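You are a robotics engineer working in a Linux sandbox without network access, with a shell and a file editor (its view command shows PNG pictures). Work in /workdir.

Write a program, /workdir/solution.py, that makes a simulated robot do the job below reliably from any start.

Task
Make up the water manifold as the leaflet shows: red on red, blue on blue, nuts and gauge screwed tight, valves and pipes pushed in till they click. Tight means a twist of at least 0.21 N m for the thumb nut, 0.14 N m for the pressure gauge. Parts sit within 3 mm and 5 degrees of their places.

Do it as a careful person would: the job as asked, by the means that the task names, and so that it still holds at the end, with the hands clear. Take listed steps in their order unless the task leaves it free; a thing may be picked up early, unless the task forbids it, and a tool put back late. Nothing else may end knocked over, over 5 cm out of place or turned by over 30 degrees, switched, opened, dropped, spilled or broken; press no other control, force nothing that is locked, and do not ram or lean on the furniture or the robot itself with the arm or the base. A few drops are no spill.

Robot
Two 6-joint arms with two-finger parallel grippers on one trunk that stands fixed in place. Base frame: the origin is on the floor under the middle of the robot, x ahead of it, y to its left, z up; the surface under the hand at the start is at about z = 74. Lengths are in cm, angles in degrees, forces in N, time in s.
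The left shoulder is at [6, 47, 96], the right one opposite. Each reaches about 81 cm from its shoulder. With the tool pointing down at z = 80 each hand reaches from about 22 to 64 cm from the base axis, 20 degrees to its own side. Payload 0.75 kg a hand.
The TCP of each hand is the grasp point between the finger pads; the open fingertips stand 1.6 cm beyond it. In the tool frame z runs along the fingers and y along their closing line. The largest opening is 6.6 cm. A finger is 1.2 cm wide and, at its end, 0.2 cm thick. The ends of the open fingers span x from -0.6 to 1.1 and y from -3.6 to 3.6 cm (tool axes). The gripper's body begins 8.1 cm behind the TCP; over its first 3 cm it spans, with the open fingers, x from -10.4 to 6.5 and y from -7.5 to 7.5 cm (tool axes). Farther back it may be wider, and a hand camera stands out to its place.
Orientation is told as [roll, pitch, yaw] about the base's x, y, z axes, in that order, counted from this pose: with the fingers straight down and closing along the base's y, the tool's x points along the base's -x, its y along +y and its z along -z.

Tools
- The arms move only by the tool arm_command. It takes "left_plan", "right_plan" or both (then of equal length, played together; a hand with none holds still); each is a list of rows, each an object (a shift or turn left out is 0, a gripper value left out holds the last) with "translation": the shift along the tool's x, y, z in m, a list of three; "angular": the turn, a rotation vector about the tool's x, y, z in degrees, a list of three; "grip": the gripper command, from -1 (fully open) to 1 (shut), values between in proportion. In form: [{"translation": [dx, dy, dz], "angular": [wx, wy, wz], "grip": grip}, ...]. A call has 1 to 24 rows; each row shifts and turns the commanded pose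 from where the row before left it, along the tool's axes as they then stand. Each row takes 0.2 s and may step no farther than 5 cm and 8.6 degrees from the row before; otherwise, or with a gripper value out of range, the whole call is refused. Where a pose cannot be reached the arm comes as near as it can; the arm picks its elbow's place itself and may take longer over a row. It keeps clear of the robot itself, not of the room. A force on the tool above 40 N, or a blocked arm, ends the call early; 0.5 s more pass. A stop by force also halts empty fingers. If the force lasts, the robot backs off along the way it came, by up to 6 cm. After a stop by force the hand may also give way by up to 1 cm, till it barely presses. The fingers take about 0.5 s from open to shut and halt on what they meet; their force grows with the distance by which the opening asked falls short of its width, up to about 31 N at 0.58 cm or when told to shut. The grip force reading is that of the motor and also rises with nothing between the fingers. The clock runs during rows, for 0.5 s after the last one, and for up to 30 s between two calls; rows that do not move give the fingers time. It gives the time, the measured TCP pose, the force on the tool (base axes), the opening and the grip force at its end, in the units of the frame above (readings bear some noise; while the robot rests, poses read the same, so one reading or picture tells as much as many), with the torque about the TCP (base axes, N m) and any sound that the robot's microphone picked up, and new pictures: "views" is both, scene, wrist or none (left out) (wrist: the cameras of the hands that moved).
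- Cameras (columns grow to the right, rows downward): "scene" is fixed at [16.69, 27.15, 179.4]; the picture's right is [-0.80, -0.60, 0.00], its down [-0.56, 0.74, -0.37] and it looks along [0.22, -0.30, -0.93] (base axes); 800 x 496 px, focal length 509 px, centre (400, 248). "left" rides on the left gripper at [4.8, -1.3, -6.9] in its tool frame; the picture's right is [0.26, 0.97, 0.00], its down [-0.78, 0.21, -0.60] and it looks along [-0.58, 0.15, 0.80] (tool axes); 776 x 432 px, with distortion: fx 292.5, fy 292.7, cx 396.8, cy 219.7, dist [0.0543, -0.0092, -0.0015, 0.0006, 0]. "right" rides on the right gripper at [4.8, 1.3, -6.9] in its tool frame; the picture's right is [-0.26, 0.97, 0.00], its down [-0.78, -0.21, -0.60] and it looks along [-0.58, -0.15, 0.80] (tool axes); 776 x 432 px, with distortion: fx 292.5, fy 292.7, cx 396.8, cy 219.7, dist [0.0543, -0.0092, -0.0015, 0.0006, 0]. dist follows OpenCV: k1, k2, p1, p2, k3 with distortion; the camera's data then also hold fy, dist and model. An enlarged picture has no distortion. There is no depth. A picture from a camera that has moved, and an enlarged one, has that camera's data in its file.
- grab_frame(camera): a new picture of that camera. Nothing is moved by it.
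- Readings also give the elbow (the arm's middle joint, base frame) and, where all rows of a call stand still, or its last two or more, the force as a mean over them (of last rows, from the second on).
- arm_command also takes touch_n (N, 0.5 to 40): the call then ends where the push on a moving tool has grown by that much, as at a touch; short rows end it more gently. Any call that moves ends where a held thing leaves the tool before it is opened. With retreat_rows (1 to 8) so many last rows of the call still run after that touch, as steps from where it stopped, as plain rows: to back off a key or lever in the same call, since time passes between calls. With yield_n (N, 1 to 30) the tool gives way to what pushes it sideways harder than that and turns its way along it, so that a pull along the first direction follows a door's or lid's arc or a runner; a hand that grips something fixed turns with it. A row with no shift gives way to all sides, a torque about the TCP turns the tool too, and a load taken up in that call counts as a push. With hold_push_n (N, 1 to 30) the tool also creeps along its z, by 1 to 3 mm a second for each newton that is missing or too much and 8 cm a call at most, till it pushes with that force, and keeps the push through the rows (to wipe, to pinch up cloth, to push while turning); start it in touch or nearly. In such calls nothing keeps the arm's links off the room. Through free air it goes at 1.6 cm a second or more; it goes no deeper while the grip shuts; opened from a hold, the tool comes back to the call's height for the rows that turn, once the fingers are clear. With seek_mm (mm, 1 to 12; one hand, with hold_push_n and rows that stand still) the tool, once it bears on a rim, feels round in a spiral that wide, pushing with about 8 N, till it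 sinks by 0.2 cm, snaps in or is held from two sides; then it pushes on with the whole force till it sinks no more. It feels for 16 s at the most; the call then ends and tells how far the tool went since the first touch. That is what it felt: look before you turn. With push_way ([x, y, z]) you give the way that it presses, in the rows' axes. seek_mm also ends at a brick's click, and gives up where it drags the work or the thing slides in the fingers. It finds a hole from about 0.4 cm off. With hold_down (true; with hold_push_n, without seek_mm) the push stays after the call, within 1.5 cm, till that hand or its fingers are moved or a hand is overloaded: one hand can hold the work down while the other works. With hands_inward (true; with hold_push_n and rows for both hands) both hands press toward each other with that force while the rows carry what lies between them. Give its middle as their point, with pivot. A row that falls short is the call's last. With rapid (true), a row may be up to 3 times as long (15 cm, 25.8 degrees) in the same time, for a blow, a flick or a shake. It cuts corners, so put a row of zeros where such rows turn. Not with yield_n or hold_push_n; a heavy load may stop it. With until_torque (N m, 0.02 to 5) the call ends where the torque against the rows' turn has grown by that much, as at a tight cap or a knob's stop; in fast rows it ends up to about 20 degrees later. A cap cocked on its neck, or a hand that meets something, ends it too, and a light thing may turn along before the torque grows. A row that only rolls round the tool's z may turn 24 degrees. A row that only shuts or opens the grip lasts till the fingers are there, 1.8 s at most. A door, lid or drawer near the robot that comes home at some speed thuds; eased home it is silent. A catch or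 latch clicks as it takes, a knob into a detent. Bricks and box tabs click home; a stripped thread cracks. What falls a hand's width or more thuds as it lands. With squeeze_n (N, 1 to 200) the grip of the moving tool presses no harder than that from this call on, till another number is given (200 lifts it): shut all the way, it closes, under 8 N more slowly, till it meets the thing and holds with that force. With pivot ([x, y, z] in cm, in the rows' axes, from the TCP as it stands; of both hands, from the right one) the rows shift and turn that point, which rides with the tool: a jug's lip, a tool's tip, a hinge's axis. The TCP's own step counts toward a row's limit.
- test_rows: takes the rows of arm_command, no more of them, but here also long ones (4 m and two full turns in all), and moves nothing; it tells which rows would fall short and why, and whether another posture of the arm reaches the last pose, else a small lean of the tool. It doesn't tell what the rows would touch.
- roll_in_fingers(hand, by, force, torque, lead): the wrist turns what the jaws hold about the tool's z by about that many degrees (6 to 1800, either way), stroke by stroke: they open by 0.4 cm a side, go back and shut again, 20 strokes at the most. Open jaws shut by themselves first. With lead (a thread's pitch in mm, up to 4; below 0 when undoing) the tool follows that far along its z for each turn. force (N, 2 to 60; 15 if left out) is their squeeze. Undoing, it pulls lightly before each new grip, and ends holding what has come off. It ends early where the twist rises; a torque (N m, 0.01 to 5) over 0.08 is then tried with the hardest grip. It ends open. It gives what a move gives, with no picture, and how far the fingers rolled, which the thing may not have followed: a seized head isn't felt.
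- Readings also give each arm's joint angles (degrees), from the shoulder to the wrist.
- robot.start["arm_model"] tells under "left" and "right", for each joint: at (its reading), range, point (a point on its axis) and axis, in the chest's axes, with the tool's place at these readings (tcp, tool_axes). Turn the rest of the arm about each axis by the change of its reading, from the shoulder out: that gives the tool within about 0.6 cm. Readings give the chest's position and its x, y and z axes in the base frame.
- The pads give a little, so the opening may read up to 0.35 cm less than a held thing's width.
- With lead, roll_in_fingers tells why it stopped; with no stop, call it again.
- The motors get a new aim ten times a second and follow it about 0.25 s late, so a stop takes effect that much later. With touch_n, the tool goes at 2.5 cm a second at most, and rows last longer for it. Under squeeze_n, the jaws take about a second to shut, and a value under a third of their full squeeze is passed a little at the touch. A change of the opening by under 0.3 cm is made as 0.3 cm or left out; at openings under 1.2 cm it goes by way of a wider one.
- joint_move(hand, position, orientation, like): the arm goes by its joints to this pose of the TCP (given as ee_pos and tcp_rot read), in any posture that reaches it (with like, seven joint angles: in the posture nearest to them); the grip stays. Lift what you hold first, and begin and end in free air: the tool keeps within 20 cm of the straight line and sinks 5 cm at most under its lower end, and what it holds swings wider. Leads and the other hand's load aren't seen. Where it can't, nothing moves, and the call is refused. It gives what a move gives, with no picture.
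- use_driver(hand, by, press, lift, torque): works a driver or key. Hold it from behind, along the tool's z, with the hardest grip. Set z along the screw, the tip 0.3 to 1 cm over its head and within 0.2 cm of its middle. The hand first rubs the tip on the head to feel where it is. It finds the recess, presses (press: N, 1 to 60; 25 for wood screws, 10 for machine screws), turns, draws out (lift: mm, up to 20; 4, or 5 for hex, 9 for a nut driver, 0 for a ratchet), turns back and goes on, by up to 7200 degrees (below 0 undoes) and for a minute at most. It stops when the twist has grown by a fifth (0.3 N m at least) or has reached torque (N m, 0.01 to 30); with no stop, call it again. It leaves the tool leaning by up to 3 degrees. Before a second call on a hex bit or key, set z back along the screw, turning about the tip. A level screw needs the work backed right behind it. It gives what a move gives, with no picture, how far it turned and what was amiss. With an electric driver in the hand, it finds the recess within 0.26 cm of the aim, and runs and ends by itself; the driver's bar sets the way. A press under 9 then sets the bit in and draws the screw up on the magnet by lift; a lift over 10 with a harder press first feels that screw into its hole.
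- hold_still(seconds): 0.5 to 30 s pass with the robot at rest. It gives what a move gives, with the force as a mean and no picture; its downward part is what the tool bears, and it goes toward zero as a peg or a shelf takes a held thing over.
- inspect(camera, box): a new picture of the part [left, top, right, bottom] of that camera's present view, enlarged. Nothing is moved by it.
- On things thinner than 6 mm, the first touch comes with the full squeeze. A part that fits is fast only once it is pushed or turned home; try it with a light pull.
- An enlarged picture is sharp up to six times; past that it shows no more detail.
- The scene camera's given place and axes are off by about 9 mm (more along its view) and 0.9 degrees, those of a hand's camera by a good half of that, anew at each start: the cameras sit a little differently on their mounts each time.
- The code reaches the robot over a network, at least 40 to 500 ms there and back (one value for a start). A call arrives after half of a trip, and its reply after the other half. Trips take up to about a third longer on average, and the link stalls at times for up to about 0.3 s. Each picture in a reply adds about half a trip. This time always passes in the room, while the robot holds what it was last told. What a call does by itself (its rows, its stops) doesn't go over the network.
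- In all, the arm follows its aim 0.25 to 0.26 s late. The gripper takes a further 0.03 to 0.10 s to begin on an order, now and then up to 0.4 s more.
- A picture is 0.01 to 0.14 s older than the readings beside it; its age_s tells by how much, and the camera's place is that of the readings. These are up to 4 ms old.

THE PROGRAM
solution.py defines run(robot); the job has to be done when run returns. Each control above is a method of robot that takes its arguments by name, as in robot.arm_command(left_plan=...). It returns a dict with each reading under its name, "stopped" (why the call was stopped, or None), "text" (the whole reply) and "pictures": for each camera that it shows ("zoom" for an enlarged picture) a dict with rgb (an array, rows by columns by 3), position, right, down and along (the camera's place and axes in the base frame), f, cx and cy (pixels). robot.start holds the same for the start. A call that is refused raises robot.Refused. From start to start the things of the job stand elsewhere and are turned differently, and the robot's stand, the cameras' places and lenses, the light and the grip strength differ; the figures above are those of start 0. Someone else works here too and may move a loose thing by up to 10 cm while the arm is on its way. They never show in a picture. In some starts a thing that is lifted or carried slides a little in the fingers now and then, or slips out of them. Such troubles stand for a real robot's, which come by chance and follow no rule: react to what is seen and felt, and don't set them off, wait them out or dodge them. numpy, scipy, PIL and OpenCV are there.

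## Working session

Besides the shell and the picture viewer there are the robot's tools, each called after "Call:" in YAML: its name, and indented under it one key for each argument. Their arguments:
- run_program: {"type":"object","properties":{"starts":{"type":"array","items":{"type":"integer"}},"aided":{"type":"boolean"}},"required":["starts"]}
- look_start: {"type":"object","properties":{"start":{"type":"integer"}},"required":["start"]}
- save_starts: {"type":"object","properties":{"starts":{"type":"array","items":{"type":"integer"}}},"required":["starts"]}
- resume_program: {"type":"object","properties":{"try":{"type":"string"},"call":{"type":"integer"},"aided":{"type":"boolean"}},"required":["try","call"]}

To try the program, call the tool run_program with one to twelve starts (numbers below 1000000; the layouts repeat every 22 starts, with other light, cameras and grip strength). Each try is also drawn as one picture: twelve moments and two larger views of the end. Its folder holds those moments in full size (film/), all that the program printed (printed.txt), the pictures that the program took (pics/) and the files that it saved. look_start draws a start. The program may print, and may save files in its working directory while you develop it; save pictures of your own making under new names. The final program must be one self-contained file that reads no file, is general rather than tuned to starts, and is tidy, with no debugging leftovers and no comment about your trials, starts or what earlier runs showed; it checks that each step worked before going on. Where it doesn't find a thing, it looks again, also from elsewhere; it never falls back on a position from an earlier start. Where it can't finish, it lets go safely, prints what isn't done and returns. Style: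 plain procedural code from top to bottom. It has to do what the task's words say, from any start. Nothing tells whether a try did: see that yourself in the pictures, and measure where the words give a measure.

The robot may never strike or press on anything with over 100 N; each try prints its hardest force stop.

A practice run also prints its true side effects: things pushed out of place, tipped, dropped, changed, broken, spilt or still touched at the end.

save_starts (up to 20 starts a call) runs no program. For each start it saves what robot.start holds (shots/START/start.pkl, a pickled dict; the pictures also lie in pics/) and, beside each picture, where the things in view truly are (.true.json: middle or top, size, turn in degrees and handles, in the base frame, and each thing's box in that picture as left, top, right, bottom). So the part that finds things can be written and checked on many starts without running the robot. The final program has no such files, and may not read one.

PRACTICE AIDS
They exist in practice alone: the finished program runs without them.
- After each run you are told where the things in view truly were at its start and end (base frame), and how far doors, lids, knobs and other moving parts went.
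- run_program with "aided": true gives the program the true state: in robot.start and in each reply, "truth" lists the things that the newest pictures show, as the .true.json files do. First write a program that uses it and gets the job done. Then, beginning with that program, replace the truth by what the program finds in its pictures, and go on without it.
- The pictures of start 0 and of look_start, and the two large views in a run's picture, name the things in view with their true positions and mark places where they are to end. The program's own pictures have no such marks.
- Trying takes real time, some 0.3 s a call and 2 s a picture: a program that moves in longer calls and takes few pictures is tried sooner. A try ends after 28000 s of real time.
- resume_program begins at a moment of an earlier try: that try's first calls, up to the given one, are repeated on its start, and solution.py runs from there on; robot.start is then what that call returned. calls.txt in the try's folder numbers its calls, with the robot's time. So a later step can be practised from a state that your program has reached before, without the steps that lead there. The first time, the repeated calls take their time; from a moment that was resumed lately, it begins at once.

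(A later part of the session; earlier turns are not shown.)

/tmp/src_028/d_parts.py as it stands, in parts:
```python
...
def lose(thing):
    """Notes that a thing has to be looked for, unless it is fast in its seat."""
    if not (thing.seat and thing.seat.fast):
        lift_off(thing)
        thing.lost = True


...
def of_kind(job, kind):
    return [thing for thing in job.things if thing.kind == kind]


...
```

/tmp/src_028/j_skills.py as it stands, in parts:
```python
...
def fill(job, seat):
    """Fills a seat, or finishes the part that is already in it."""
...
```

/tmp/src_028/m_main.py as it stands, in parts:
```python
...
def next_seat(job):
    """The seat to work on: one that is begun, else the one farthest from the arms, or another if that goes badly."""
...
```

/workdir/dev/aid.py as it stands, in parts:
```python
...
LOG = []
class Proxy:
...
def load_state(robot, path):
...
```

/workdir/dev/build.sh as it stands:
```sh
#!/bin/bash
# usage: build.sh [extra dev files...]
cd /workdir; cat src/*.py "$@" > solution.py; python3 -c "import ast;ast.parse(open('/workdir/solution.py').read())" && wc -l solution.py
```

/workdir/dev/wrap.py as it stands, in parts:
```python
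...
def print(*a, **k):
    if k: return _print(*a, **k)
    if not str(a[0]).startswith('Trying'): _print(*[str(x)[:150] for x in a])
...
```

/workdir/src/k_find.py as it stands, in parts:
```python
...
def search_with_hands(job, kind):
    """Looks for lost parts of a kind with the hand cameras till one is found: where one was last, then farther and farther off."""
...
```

```bash
cd /workdir; cat > dev/x_res.py <<'E'

def run(robot):
    p = Proxy(robot)
    job = load_state(p, '027_start53/state_606.pkl')
    try:
        for _ in range(2):
            seat = next_seat(job)
            fill(job, seat)
        lose(of_kind(job, 'pipe')[0])
        search_with_hands(job, 'pipe')
        print(of_kind(job, 'pipe')[0].lost, of_kind(job, 'pipe')[0].depth)
    except Exception as e:
        import traceback; print(traceback.format_exc()[-600:])
    finally:
        pickle.dump(LOG, open('log.pkl', 'wb'))
E
dev/build.sh dev/aid.py dev/x_res.py
```

```text
2615 solution.py
```

Call:
resume_program:
  try: "027_start53"
  call: 606
  aided: true

```text
start 53: the program ran to its end; ended at 1444 s after 48 calls; force stops 0; side effects: mf gauge is still touched; picture: runs/030_start53/film.png
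truly, at the start (base frame, cm): manifold backboard middle [47.9, 4.3, 78.3], turned -89.0 degrees; hot header middle [48.7, 47.8, 79.4], turned -1.0 degrees; clamp bar middle [55.4, 36.2, 77.0], turned -1.0 degrees; cold header middle [44.6, -34.7, 79.4], turned 0.0 degrees; clamp bar middle [51.7, -23.2, 77.0], turned 0.0 degrees; shutoff valve middle [32.7, 21.9, 75.1], turned -93.0 degrees; branch pipe middle [35.8, 38.1, 79.3], turned -91.0 degrees; shutoff valve middle [41.5, 31.0, 78.2], turned -91.0 degrees; branch pipe middle [42.2, 38.0, 79.3], turned -91.0 degrees; shutoff valve middle [48.0, 30.8, 78.2], turned -91.0 degrees; branch pipe middle [48.7, 37.8, 79.3], turned -91.0 degrees; thumb nut middle [61.8, 38.5, 77.2], turned -91.0 degrees; shutoff valve middle [31.4, -17.6, 78.2], turned -90.0 degrees; branch pipe middle [32.0, -24.6, 79.3], turned -90.0 degrees; shutoff valve middle [32.2, -8.1, 75.1], turned -81.0 degrees; branch pipe middle [38.5, -24.6, 79.3], turned -90.0 degrees
truly, at the end (base frame, cm): manifold backboard middle [35.8, 5.6, 78.3], turned -97.0 degrees; hot header middle [30.3, 5.5, 79.0], turned -97.0 degrees; clamp bar middle [37.3, 18.4, 80.8], turned 84.0 degrees; cold header middle [41.2, 4.3, 79.0], turned -97.0 degrees; clamp bar middle [34.3, -7.1, 80.8], turned -97.0 degrees; shutoff valve middle [35.2, 31.6, 78.2], turned -134.0 degrees; branch pipe middle [35.8, 38.1, 79.3], turned -91.0 degrees; shutoff valve middle [41.5, 31.0, 78.2], turned -91.0 degrees; branch pipe middle [42.2, 38.0, 79.3], turned -91.0 degrees; shutoff valve middle [48.0, 30.8, 78.2], turned -91.0 degrees; branch pipe middle [48.7, 37.8, 79.3], turned -91.0 degrees; thumb nut middle [37.3, 18.3, 82.2], turned -50.0 degrees; shutoff valve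 middle [31.4, -17.6, 78.2], turned -90.0 degrees; branch pipe middle [32.0, -24.6, 79.3], turned -90.0 degrees; shutoff valve middle [39.2, -17.6, 78.2], turned 92.0 degrees; branch pipe middle [38.5, -24.6, 79.3], turned -90.0 degrees
l
    carry(job, [seat.part] if seat.part else (job.doubt < 4 and part_for(job, seat)) or parts_for(job, seat), [place])
    ~~~~~^^^^^^^^^^^^^^^^^^^^^^^^^^^^^^^^^^^^^^^^^^^^^^^^^^^^^^^^^^^^^^^^^^^^^^^^^^^^^^^^^^^^^^^^^^^^^^^^^^^^^^^^^^^^^
  File "solution.py", line 1904, in carry
    put(job, route.arm, *choice)
    ~~~^^^^^^^^^^^^^^^^^^^^^^^^^
  File "solution.py", line 1891, in put
    enter(job, arm, place, spin)
    ~~~~~^^^^^^^^^^^^^^^^^^^^^^^
  File "solution.py", line 1701, in enter
    raise Setback(f'the {name_of(arm.held)} did not go in')
<run_path>.Setback: the gauge did not go in
```

```bash
cd /workdir; grep -Ev "focus|look " runs/030_start53/debug.txt | sed 's/\(lag . \[[^]]*\]\).*/\1/' | awk '{n=substr($1,2)+0} n>=619' | cut -c1-140 | head -80
```

```text
#619 1383s   lag r [  9.  54.  73.  80.  28. -95.]
#619 1383s   settle 0.10 [ 0.09 -0.    0.14 -0.05  0.35 -0.01]
#620 1385s gripped 4.89 [ 0.08 -0.01  0.11  0.18  0.28 -0.21]
#621 1386s   lag r [  9.  52.  74.  78.  28. -93.]
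#622 1388s held 148 0.55 [ 0.02 -0.11 -0.29 -0.34 -2.88 -0.48]
#623 1394s   lag r [58. 49. 58. -2. 27. 11.]
#624 1395s held 191 0.65 [ 0.1  -0.06 -0.12 -0.86 -2.17 -1.33]
#624 1395s aim 1.59
#625 1397s   lag r [58. 56. 48. -5. 33. 15.]
#625 1397s   settle 0.24 [ 0.12  0.13  0.04 -0.27 -0.89  1.36]
#626 1398s   lag r [58. 55. 49. -6. 33. 16.]
#626 1398s   settle 0.16 [-0.09 -0.1   0.03 -0.36 -0.36  0.76]
#627 1400s held 190 0.65 [ 0.06 -0.02  0.1  -0.73  2.46 -0.93]
#627 1400s aim 0.29
#628 1402s   lag r [ 59.  54.  52. -10.  29.  22.]
#628 1402s   settle 0.21 [-0.09  0.19  0.06  0.01 -0.47  0.62]
#629 1403s   lag r [ 59.  54.  52. -11.  29.  22.]
#629 1403s   settle 0.10 [ 0.02  0.06  0.09 -0.03 -0.53  0.46]
#630 1404s held 196 0.61 [-0.   -0.01  0.03 -0.32  0.45 -0.31]
#630 1404s aim 0.83
#631 1406s   lag r [ 60.  55.  53. -13.  27.  25.]
#631 1406s   settle 0.18 [-0.03  0.14  0.18  0.16 -0.67  0.51]
#632 1407s   lag r [ 60.  55.  52. -13.  27.  25.]
#632 1407s   settle 0.16 [-0.07  0.12  0.13  0.26 -0.18  0.22]
#633 1408s   lag r [ 59.  55.  53. -12.  27.  25.]
#633 1408s   settle 0.08 [-0.04 -0.03 -0.15  0.09  0.09  0.29]
#634 1409s held 154 0.69 [0.03 0.   0.04 0.03 1.19 0.1 ]
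#634 1409s aim 0.13
#635 1411s   lag r [ 60.  54.  55. -15.  25.  27.]
#635 1411s   settle 0.17 [-0.04 -0.17  0.09  0.11 -0.27  0.6 ]
#636 1413s   lag r [ 60.  54.  56. -16.  25.  28.]
#636 1413s   settle 0.23 [-0.18 -0.15 -0.14  0.07 -0.2   0.44]
#637 1414s   lag r [ 60.  55.  54. -15.  25.  28.]
#637 1414s   settle 0.14 [-0.07  0.1  -0.13  0.16 -0.15  0.41]
#638 1415s   lag r [ 60.  55.  54. -15.  26.  27.]
#638 1415s   settle 0.06 [ 0.    0.05 -0.09 -0.25 -0.15  0.25]
#639 1417s lower to 0.20 at 1.05 [ 0.06  0.1   0.85  0.6  -0.68  0.46] [ 0.03  2.32 -0.16 -0.12  0.33  0.63]
#640 1418s held 93 0.76 [-0.01  0.    0.03  0.01  1.7  -0.01]
#640 1418s rim -0.14
#641 1420s   lag r [ 60.  54.  56. -18.  23.  30.]
#642 1422s held 99 0.78 [-0.    0.01 -0.08  0.38 -0.59  0.23]
#642 1422s aim 0.75
#643 1423s   lag r [ 59.  54.  56. -16.  24.  28.]
#643 1423s   settle 0.26 [ 0.21 -0.13  0.   -0.26 -0.03  0.04]
#644 1425s   lag r [ 59.  54.  56. -16.  24.  27.]
#644 1425s   settle 0.10 [-0.08 -0.02  0.03 -0.49 -0.1   0.4 ]
#645 1426s   lag r [ 59.  54.  55. -15.  24.  27.]
#645 1426s   settle 0.12 [-0.1   0.04  0.07 -0.37  0.14  0.36]
#646 1427s   lag r [ 59.  54.  55. -16.  24.  27.]
#646 1427s   settle 0.14 [-0.01  0.09  0.28 -0.23 -0.29  0.37]
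#647 1428s held 96 0.78 [-0.01 -0.01  0.06 -0.56  0.39 -0.4 ]
#647 1428s aim 0.21
#648 1430s   lag r [ 59.  54.  56. -19.  23.  31.]
#648 1430s   settle 0.17 [ 0.04  0.15  0.11 -0.08 -0.4   0.43]
#649 1432s   lag r [ 59.  54.  56. -19.  23.  31.]
#649 1432s   settle 0.09 [-0.06  0.08  0.03 -0.15 -0.32  0.55]
#650 1433s lower to 0.14 at 0.95 [ 0.1   0.15  0.8   0.28 -0.83  0.72] [ 0.04  2.08  0.46 -0.64 -0.09  1.56]
#651 1434s held 131 0.85 [ 0.   -0.    0.   -0.14  2.98 -0.2 ]
#651 1434s sunk 0.06 tilt 2.76 [0.06 0.04]
#652 1440s wiggle to 0.14 at 0.72 [ 0.07  0.13  0.57  0.3  -0.45  0.02] [ 0.17  1.72 -0.25  0.65  0.41 -0.5 ]
#653 1441s held 121 0.88 [ 0.06  0.   -0.08  1.13  8.25  1.39]
#653 1441s sunk 0.29 tilt 8.32 [-0.28 -0.23]
#654 1444s   lag r [ 59.  52.  67. -87.  10.  98.]
```

```bash
cd /workdir && ls && wc -l src/*.py && diff -rq src /tmp/src_028; cat src/j_skills.py
```

```text
dev
pics
runs
shots
solution.py
src
start0
tab.py
view
    93 src/a_geom.py
    52 src/b_arm_model.py
   121 src/c_rays.py
   192 src/d_parts.py
   217 src/e_fit.py
    98 src/g_room.py
   382 src/h_hands.py
   311 src/i_plan.py
   457 src/j_skills.py
   292 src/k_find.py
   200 src/l_board.py
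   110 src/m_main.py
  2525 total
# ---------------------------------------------------------------- taking and putting parts

LOAD, STROKE, SAG_MARGIN, TWIST_MARGIN = {'header': 1.0}, 150, 1.5, 0.13
LEAD_IN = {'nut': 0.57, 'gauge': 0.34}  # how far a part sinks before its thread begins
FINGERTIP, FIRM_SLACK = np.array([0.33, 0, 1.6]), np.array([0.08, 0.08, 0.2, 0.6, 0.6, 0])


def look_at(job, arm, thing, slack=None, member=None):
    """Looks at a thing, and more widely if it isn't found well at once. Gives the view.

    The board or tray in which a part stands is looked for too, and so is a member of the thing's group.
    """
    outer = [(root_of(thing), slack_of(root_of(thing)))] * (thing.depth > 0)
    focus = outer + [(thing, slack_of(thing) if slack is None else np.array(slack))]
    focus += [(member, 0.35 * slack_of(member))] if member else []
    for widening, enough in ((1, WELL_SEEN), (3, SEEN)):
        view = look(job, arm, [(other, widening * spread) for other, spread in focus])
        if view.shares[len(outer)] > enough:
            return view
    if thing.kind == 'tray':
        return view
    if thing.kind not in BASES and not (thing.seat and thing.seat.done):
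        lose(thing)
    raise Setback(f'the {name_of(thing)} is not where it was')


def hover_height(job, arm, tool, least, opening):
    """How far above a tool pose the hand and its load are safe even if they arrive a little off."""
    rises = np.arange(least, 16, 0.5)
    gaps = load_clearance(make_room(standing(job)), arm, np.array([shifted(tool, Z * (rise - 1.2)) for rise in rises]), opening)
    return rises[np.argmax(np.r_[gaps[:-1] > 1.3, True])]


def approach(job, route):
    """Brings the open hand over a part and looks where that truly lies; tells whether the grasp still serves.

    A header's ports look alike from near by, so one that has moved is looked for anew.
    """
    arm, part, hold = route.arm, route.part, route.hold
    planned = part.pose = part.pose @ route.spin
    park_other(job, arm)
    arm.target, opening = planned @ hold, opening_for(part.kind, hold)
    opening -= NARROWING * (arm_clearance(route.room, arm, arm.target[None], opening)[0] <= 0.1)
    top = apply(planned, skin_of(part.kind, part.colour))[:, 2].max()
    rise = hover_height(job, arm, arm.target, np.clip(top + 0.7 - apply(arm.target, FINGERTIP)[2], 2, 7), opening)
    travel(job, arm, raised(arm, arm.target, rise + SAG_MARGIN))
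    set_opening(job, arm, opening)
    for _ in range(4):
        look_at(job, arm, part)
        if part.kind == 'header' and gap(part.pose, planned)[0] > 1.0:
            lose(part)
            raise Setback(f'the {name_of(part)} has moved')
        if gap(part.pose, planned)[0] > 1.5:
            return False
        above = raised(arm, part.pose @ hold, rise)
        far = miss_of(arm, above) > 0.8
        settle(job, arm, above, 0.15)
        if not far:
            break
    return np.isfinite(grasp_costs(room_without(job, part), arm, part, part.pose, hold[None])[0])


def grip(job, route):
    """Lowers the open fingers round a part, guided by the hand camera, and shuts them."""
    arm, part, hold = route.arm, route.part, route.hold
    deeper = Z * -0.35 * (part.kind == 'valve' and is_lying(part))
    if (tool_pose(arm) - part.pose @ hold)[2, 3] > RISE + 1.5:
        settle(job, arm, shifted(part.pose @ hold, Z * RISE), 0.2)
    glide(job, arm, shifted(part.pose @ hold, Z * 0.3), step=0.8)
    look_at(job, arm, part)
    settle(job, arm, shifted(part.pose @ hold, deeper), 0.12)
    if miss_of(arm, part.pose @ hold) > 0.45:
        raise Setback(f'the fingers did not get round the {name_of(part)}')
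    set_opening(job, arm, 0, squeeze_n=200)
    debug('gripped', arm.width, base_twist(part.pose @ hold, tool_pose(arm)))  #dbg
    if abs(arm.width + 0.05 - width_for(part.kind, hold)) > 0.4:
        raise Setback(f'the fingers missed the {name_of(part)}')
    arm.hold = inverse(tool_pose(arm)) @ part.pose
    arm.hold[1, 3] -= apply(arm.hold @ hold, PAD)[1]


def reach_for(job, parts, goals):
    """Plans how to bring one of the parts to one of the goals, and grips that part. Gives the route."""
    for _ in range(4):
        route = best_route(job, parts, goals)
        say('route', name_of(route.part), route.arm.name, route.cost, route.part.pose[:3, 3], 'lean', angle_between((route.part.pose @ route.spin @ route.hold)[:3, 2], -Z))  #dbg
        if approach(job, route):
            grip(job, route)
            route.arm.held = route.part
            return route
    raise Setback(f'the hand did not get over the {name_of(parts[0])}')


def check_load(job, arm, view):
    still_held(arm)
    if see_held(job, arm, view) < SEEN and see_held(job, arm, view, 4.0) < SEEN:
        raise Setback(f'the {name_of(arm.held)} is not seen in the hand')


def lift(job, arm):
    """Lifts the gripped part out of its place and looks how it sits in the hand."""
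    part = arm.held
    above = shifted(tool_pose(arm), Z * (part.depth + 1.8))
    arm.origin = make_place(part.base, inverse(part.base.pose) @ part.pose, part.depth)
    lift_off(part)
    arm.lag_covariance = arm.lag_covariance + lag_doubt(LOAD.get(part.kind, 0.3))
    glide(job, arm, above, step=0.8)
    settle(job, arm, above, 0.4)
    check_load(job, arm, look(job, arm))


def tool_over(arm, place, spin, rise):
    return shifted(pose_of(place) @ spin, Z * rise) @ inverse(arm.hold)


def height_over(arm, place):
    return (arm.held.pose[:3, 3] - pose_of(place)[:3, 3])[2]


def look_at_place(job, arm, place):
    view = look_at(job, arm, root_of(place.base), member=place.base.base and place.base) if place.depth else look(job, arm)
    check_load(job, arm, view)


def aim(job, arm, place, spin, rise, tolerance):
    """Brings the held part to this height over its place by looking and correcting."""
    for _ in range(4):
        look_at_place(job, arm, place)
        goal = tool_over(arm, place, spin, rise)
        miss = miss_of(arm, goal)
        debug('aim', miss)  #dbg
        settle(job, arm, goal, tolerance)
        if miss < 3 * tolerance:
            break


def lower(job, arm, place, spin, rise):
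    """Lowers the held part gently; gives how much too high it stays."""
    glide(job, arm, tool_over(arm, place, spin, rise), step=0.4, free=False)
    debug('lower to', rise, 'at', height_over(arm, place), base_twist(tool_over(arm, place, spin, rise), tool_pose(arm)), joint_lag(arm) - arm.bias)  #dbg
    return height_over(arm, place) - rise


def wiggle(job, arm, place, spin, rise):
    """Presses the held part lightly on its place and feels round in a small spiral; gives how much too high it stays."""
    goal, sway = tool_over(arm, place, spin, rise), 9 * (arm.held.kind == 'bar')
    offsets = [turn(Z * 60 * row) @ X * radius for row, radius in enumerate(np.linspace(0.15, 0.4, 18))] + [0 * X]
    path = [about(pose(pose_of(place)[:3, 3]), np.r_[offset, Z * sway * offset[0]]) @ goal for offset in offsets]
    follow(job, arm, [joints_to_read(arm, tool) for tool in path], free=False)
    debug('wiggle to', rise, 'at', height_over(arm, place), base_twist(goal, tool_pose(arm)), joint_lag(arm) - arm.bias)  #dbg
    return height_over(arm, place) - rise


def start_thread(job, arm, place):
    """Turns the held part a little, in any hold, so that its thread can catch."""
    glide(job, arm, about(pose(pose_of(place)[:3, 3]), (0, 0, -0.3, 0, 0, -12)) @ tool_pose(arm), step=0.8, free=False)


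def withstands_pull(job, arm):
    before = tool_pose(arm)
    glide(job, arm, shifted(before, Z * 0.9), step=0.4, free=False)
    debug('pull rose', (tool_pose(arm) - before)[2, 3])  #dbg
    caught = (tool_pose(arm) - before)[2, 3] < 0.4
    if caught:
        glide(job, arm, before, free=False)
    return caught


def goes_in(job, arm, place, spin):
    """Lowers the held part into its place and feels round where it meets the rim; tells whether it went in."""
    lead_in = LEAD_IN.get(arm.held.kind) if place.seat else None
    for move in (lower, wiggle):
        if move(job, arm, place, spin, place.depth - 0.8) < 0.45 and not lead_in:
            return True
        if lead_in:
            look_at_place(job, arm, place)
            debug('sunk', place.depth - height_over(arm, place), 'tilt', angle_between(arm.held.pose[:3, 2], Z), (arm.held.pose - pose_of(place))[:2, 3])  #dbg
            if angle_between(arm.held.pose[:3, 2], Z) > 3.5:
                return False
            if height_over(arm, place) < place.depth - lead_in / 2:
                return True
    return False


def viewing_pose(arm, point):
    """A tool pose from which the hand camera looks down on a point."""
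    way = (point - arm.shoulder) * (1, 1, 0)
    spot = arm.shoulder + unit(way) * np.clip(norm(way) - 14, 25, 50)
    return pose(spot, tool_rotation(azimuth_of(way)))


def get_bearings(job, arm):
    """Learns the errors of an arm's readings from its own fingertips and from views of its tray and the board."""
    for width in (3.0, OPEN):
        set_opening(job, arm, width)
        calibrate_camera(job, arm)
    for thing in (min(of_kind(job, 'tray'), key=lambda tray: norm(centre_of(tray) - arm.shoulder)), of_kind(job, 'board')[0]):
        travel(job, arm, viewing_pose(arm, centre_of(thing)))
        if look(job, arm).share < SEEN:
            raise Setback(f'the {arm.name} hand camera does not see the {name_of(thing)}')
    park(job, arm)
    arm.has_bearings = True


def place_beside(place, offset, depth):
    return make_place(place.base, shifted(place.at, offset @ place.base.pose[:3, :3]), depth, seat=place.seat)


def rim_height(job, arm, place, spin):
    """Sets the held gauge on the rim of its port, to tell that height from the little that it sinks into the port."""
    rim = place_beside(place, 0.7 * tool_pose(arm)[:3, 1] * (1, 1, 0), place.depth)
    aim(job, arm, rim, spin, place.depth + 0.4, 0.1)
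    lower(job, arm, rim, spin, place.depth - 0.6)
    look_at_place(job, arm, place)
    height = height_over(arm, place)
    debug('rim', place.depth - height)  #dbg
    glide(job, arm, tool_over(arm, rim, spin, place.depth + 0.6), step=0.5)
    return np.clip(height, place.depth - 0.25, place.depth + 0.25)


def enter(job, arm, place, spin):
    """Starts the held part in its place; where it lands on the rim it is tried again, then a little to each side."""
    arm.target, hold = tool_over(arm, place, spin, 0), arm.hold
    travel(job, arm, raised(arm, arm.target, hover_height(job, arm, arm.target, place.depth + 1.5, arm.width) + SAG_MARGIN))
    aim(job, arm, place, spin, place.depth + 1.5, 0.2)
    depth = rim_height(job, arm, place, spin) if place.seat and arm.held.kind == 'gauge' else place.depth
    for attempt in range(6):
        aside = place_beside(place, turn(Z * 90 * attempt) @ X * 0.17 * (attempt > 1), depth)
        aim(job, arm, aside, spin, depth + 0.4, 0.1)
        if depth == 0 or goes_in(job, arm, aside, spin):
            return
        glide(job, arm, tool_over(arm, place, spin, depth + 0.6), step=0.5)
        if gap(hold, arm.hold)[1] > 12:
            break
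    raise Setback(f'the {name_of(arm.held)} did not go in')


def set_down(job, arm, place, spin):
    """Lowers the held part all the way into a place that it has entered, easing it where it sticks."""
    if place.seat and arm.held.kind == 'bar':
        aim(job, arm, place, spin, 1.3, 0.15)
    for _ in range(3):
        if place.depth == 0 or arm.held.kind in SUNK:
            lower(job, arm, place, spin, -0.5)
            return
        if any(move(job, arm, place, spin, -0.5) < 0.85 for move in (lower, wiggle)):
            return
        aim(job, arm, place, spin, 1.3, 0.1)


def let_go(job, arm, place):
    part = arm.held
    set_opening(job, arm, opening_for(part.kind, inverse(arm.hold)))
    come_to_rest(part, place)
    arm.held = None
    arm.lag_covariance = arm.lag_covariance + lag_doubt(LOAD.get(part.kind, 0.3))


def press(job, arm, goal, force):
    """Commands the joints beyond a tool pose by as much as gives this downward force there."""
    joints = joints_to_read(arm, goal)
    beyond = -force * np.degrees(jacobian(arm.shoulder, joints)[2]) / 100 / STIFFNESS
    aim_now = arm.joints + joint_lag(arm) - arm.bias
    return follow(job, arm, np.linspace(aim_now, joints + beyond, 4)[1:], free=False)


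def has_clicked(job):
    return 'snap' in job.heard or 'click' in job.heard


def push_home(job, arm, goal):
    """Pushes down at a tool pose, harder and harder till there is a click."""
    for force in (3, 9, 15, 21, 27, 32):
        reply = press(job, arm, goal, force)
        debug('press', force, base_twist(goal, tool_pose(arm)), joint_lag(arm) - arm.bias, reply[arm.name + '_force'], arm.width)  #dbg
        if has_clicked(job) or reply['short']:
            break
    press(job, arm, tool_pose(arm), 0)
    return has_clicked(job)


def push_on_top(job, arm, part):
    """Pushes a part home with the shut fingertips on its top, where the pads have slid along it."""
    def tips_over(rise):
        return pose(part.pose[:3, 3] + Z * (part.shape.high[2] + rise), rotation) @ pose(-FINGERTIP)

    rotation = tool_pose(arm)[:3, :3]
    glide(job, arm, shifted(tool_pose(arm), Z * (tips_over(2.0) - tool_pose(arm))[2, 3]), step=0.8)
    for rise in (2.0, 1.0):
        settle(job, arm, tips_over(rise), 0.12)
        look_at(job, arm, part, FIRM_SLACK)
    settle(job, arm, tips_over(1.0), 0.2)
    set_opening(job, arm, 0)
    settle(job, arm, tips_over(0.6), 0.1)
    glide(job, arm, tips_over(-1.0 * (part.kind == 'valve')), step=0.4, free=False)
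    push_home(job, arm, shifted(tips_over(0), Z * (tool_pose(arm) - tips_over(0))[2, 3]))
    glide(job, arm, tips_over(1.0), step=0.8)
    set_opening(job, arm, 4.0)
    return has_clicked(job)


def swivel(job, arm, place):
    """Turns the held valve in its socket till its handle points as the leaflet shows; it may roll in the fingers at first."""
    before, extra = np.inf, 0
    for _ in range(8):
        look_at_place(job, arm, place)
        error = yaw_of(inverse(pose_of(place)) @ arm.held.pose)
        extra = (extra + 1) * (abs(error - before) < 0.3 * abs(error))
        goal = about(pose_of(place), (0, 0, 0, 0, 0, -error - np.copysign(extra, error))) @ tool_pose(arm)
        debug('swivel', error, height_over(arm, place), extra)  #dbg
        if abs(error) < 1.3 or not np.isfinite(posture_costs(arm, goal[None])[0][0]):
            return
        glide(job, arm, goal, free=False)
        before = error


def twirl(job, arm, angle, step, **options):
    """Rolls the upright hand about the middle of its fingertips, in 24 rows at most.

    That point lies off the tool's axis, which the waist and the wrist make up for since they have little friction.
    """
    slope, commands = jacobian(arm.shoulder, arm.joints)[:2, [0, 4]], []
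    for roll in np.linspace(0, angle, int(abs(angle) / step) + 2)[1:25]:
        joints = arm.joints + arm.bias
        joints[[0, 4]] += np.linalg.solve(slope, (arm.read[:3, :3] @ (FINGERTIP - turn(Z * roll) @ FINGERTIP))[:2])
        joints[5] += roll
        commands.append(forward(arm.shoulder, joints)[0])
    return send(job, arm, commands, rapid=step > 8.4, **options)


def centre_on(job, arm, part, place):
    """Looks how far a part is screwed in and sets the open hand upright on its axis; gives what is left to go."""
    look_at(job, arm, part, (0.04, 0.04, 0.25, 0.3, 0.3, 0))
    left, rotation = (part.pose - pose_of(place))[2, 3], tool_rotation(yaw_of(tool_pose(arm) @ pose(rotation=TOOL_DOWN)))
    tips = part.pose[:3, 3] + Z * {'nut': 0.62, 'gauge': 2.35}[part.kind]
    debug('centring, left', left, base_twist(pose(tips, rotation) @ pose(-FINGERTIP), tool_pose(arm)))  #dbg
    settle(job, arm, pose(tips, rotation) @ pose(-FINGERTIP), 0.16)
    return left


def twist_in(arm, reply):
    return -np.dot(reply[arm.name + '_ft_torque'], arm.read[:3, 2])


def tighten(job, arm, wanted):
    """Twists the gripped part on, a little harder each time; tells whether it withstood the wanted twist twice."""
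    angle, twists = 2.5, []
    while len(twists) < 7 and sum(twist > wanted for twist in twists) < 2:
        twists.append(twist_in(arm, twirl(job, arm, angle, 5)))
        angle += 0.5 * (twists[-1] < wanted + 0.04)
        debug('twist', twists[-1], arm.joints[5], joint_lag(arm)[5] - arm.bias[5], arm.width)  #dbg
    return sum(twist > wanted for twist in twists) == 2


def screw_down(job, arm, place):
    """Turns the held part down its thread stroke by stroke, slowly near the end; tells whether it got tight."""
    part, tight = arm.held, False
    let_go(job, arm, place)
    part.pose = shifted(pose_of(place), Z * (part.pose - pose_of(place))[2, 3])
    for stroke in range(18):
        twirl(job, arm, -STROKE - arm.joints[5], 24)
        left, seated = centre_on(job, arm, part, place), False
        set_opening(job, arm, 0, squeeze_n=200)
        while arm.joints[5] < STROKE - 20 and not seated:
            reply = twirl(job, arm, STROKE - arm.joints[5], 8.3 if left > 0.35 else 4.2, until_torque=0.18)
            seated = reply['short'] or twist_in(arm, reply) > 0.25
            debug('stroke', stroke, seated, arm.joints[5], (tool_pose(arm) @ pose(FINGERTIP) - part.pose)[:3, 3], arm.width, reply[arm.name + '_ft_torque'])  #dbg
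        tight = seated and tighten(job, arm, TIGHT[part.kind] + TWIST_MARGIN) and left < 0.45
        set_opening(job, arm, sum(GRIP[part.kind][:2]))
        if tight:
            break
        part.pose = shifted(part.pose, Z * -0.08)
    return tight


def make_fast(job, arm, place, spin):
    """Screws or pushes the held part home in its seat, and lets go. One that never clicks is tried with a light pull."""
    part, seat = arm.held, place.seat
    if part.kind in TIGHT:
        seat.fast = screw_down(job, arm, place)
        return
    rotation = part.pose[:3, :3]
    seat.fast = seat.fast or push_home(job, arm, tool_over(arm, place, spin, 0))
    part.pose = pose(pose_of(place)[:3, 3] + Z * max(height_over(arm, place), 0), rotation)
    arm.hold = inverse(tool_pose(arm)) @ part.pose
    still_held(arm)
    holds = not seat.fast and job.doubt >= 4 and withstands_pull(job, arm)
    if part.kind == 'valve':
        swivel(job, arm, place)
    let_go(job, arm, place)
    seat.fast = seat.fast or push_on_top(job, arm, part) or holds


def finish(job, arm, place, spin):
    """Brings home a held part that has entered its place, lets go and looks how it sits."""
    part, seat = arm.held, place.seat
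    only_started = seat and part.kind in TIGHT and not can_screw(inverse(arm.hold))
    fastened = seat and part.kind in (*TIGHT, *SUNK) and not only_started
    if fastened:
        come_to_rest(part, place)
        make_fast(job, arm, place, spin)
    elif only_started:
        start_thread(job, arm, place)
        let_go(job, arm, place)
    else:
        set_down(job, arm, place, spin)
        let_go(job, arm, place)
    glide(job, arm, shifted(tool_pose(arm), Z * 3), step=0.8)
    if not seat or only_started:
        part.pose = shifted(pose_of(place) @ spin, Z * (part.pose - pose_of(place))[2, 3] * bool(seat))
        look_at(job, arm, part)
        say('rested', name_of(part), pose_twist(inverse(pose_of(place) @ spin) @ part.pose))  #dbg
        return
    part.pose = pose_of(place) @ spin
    look_at(job, arm, part, np.r_[FIRM_SLACK[:5], slack_of(part)[5]])
    error = np.abs(pose_twist(inverse(pose_of(place) @ spin) @ part.pose))
    say('put', name_of(part), seat.fast, pose_twist(inverse(pose_of(place) @ spin) @ part.pose))  #dbg
    if (fastened and not seat.fast) or error[:3].max() > 0.4 or error[3:].max() > 3.5:
        raise Setback(f'the {name_of(part)} is not home')
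    part.pose[2, 3], seat.done = pose_of(place)[2, 3], True


def put(job, arm, place, spin):
    job.heard = ''
    enter(job, arm, place, spin)
    save_state(job)  #dbg
    finish(job, arm, place, spin)


def carry(job, parts, goals):
    """Brings one of the parts to one of the goals, by way of rests where one grasp won't do."""
    for _ in range(5):
        route = reach_for(job, parts, goals)
        lift(job, route.arm)
        choice = best_place(route.arm, route)
        if not choice:
            raise Setback(f'the {name_of(route.part)} sits badly in the hand')
        put(job, route.arm, *choice)
        if any(choice[0] is goal for goal in goals):
            return
        parts = [route.part]
    raise Setback(f'the {name_of(parts[0])} did not get to its place')


def fill(job, seat):
    """Fills a seat, or finishes the part that is already in it."""
    place = place_of(job, seat)
    if seat.part and seat.kind in (*TIGHT, *SUNK):
        arm = reach_for(job, [seat.part], [place]).arm
        job.heard, spins = '', grasps_of(seat.kind, seat.colour).spins
        finish(job, arm, place, min(spins, key=lambda spin: gap(pose_of(place) @ spin, seat.part.pose)[1]))
        return
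    if not (seat.part or parts_for(job, seat)):
        raise Setback(f'no {name_of(seat)} is found')
    carry(job, [seat.part] if seat.part else (job.doubt < 4 and part_for(job, seat)) or parts_for(job, seat), [place])
```

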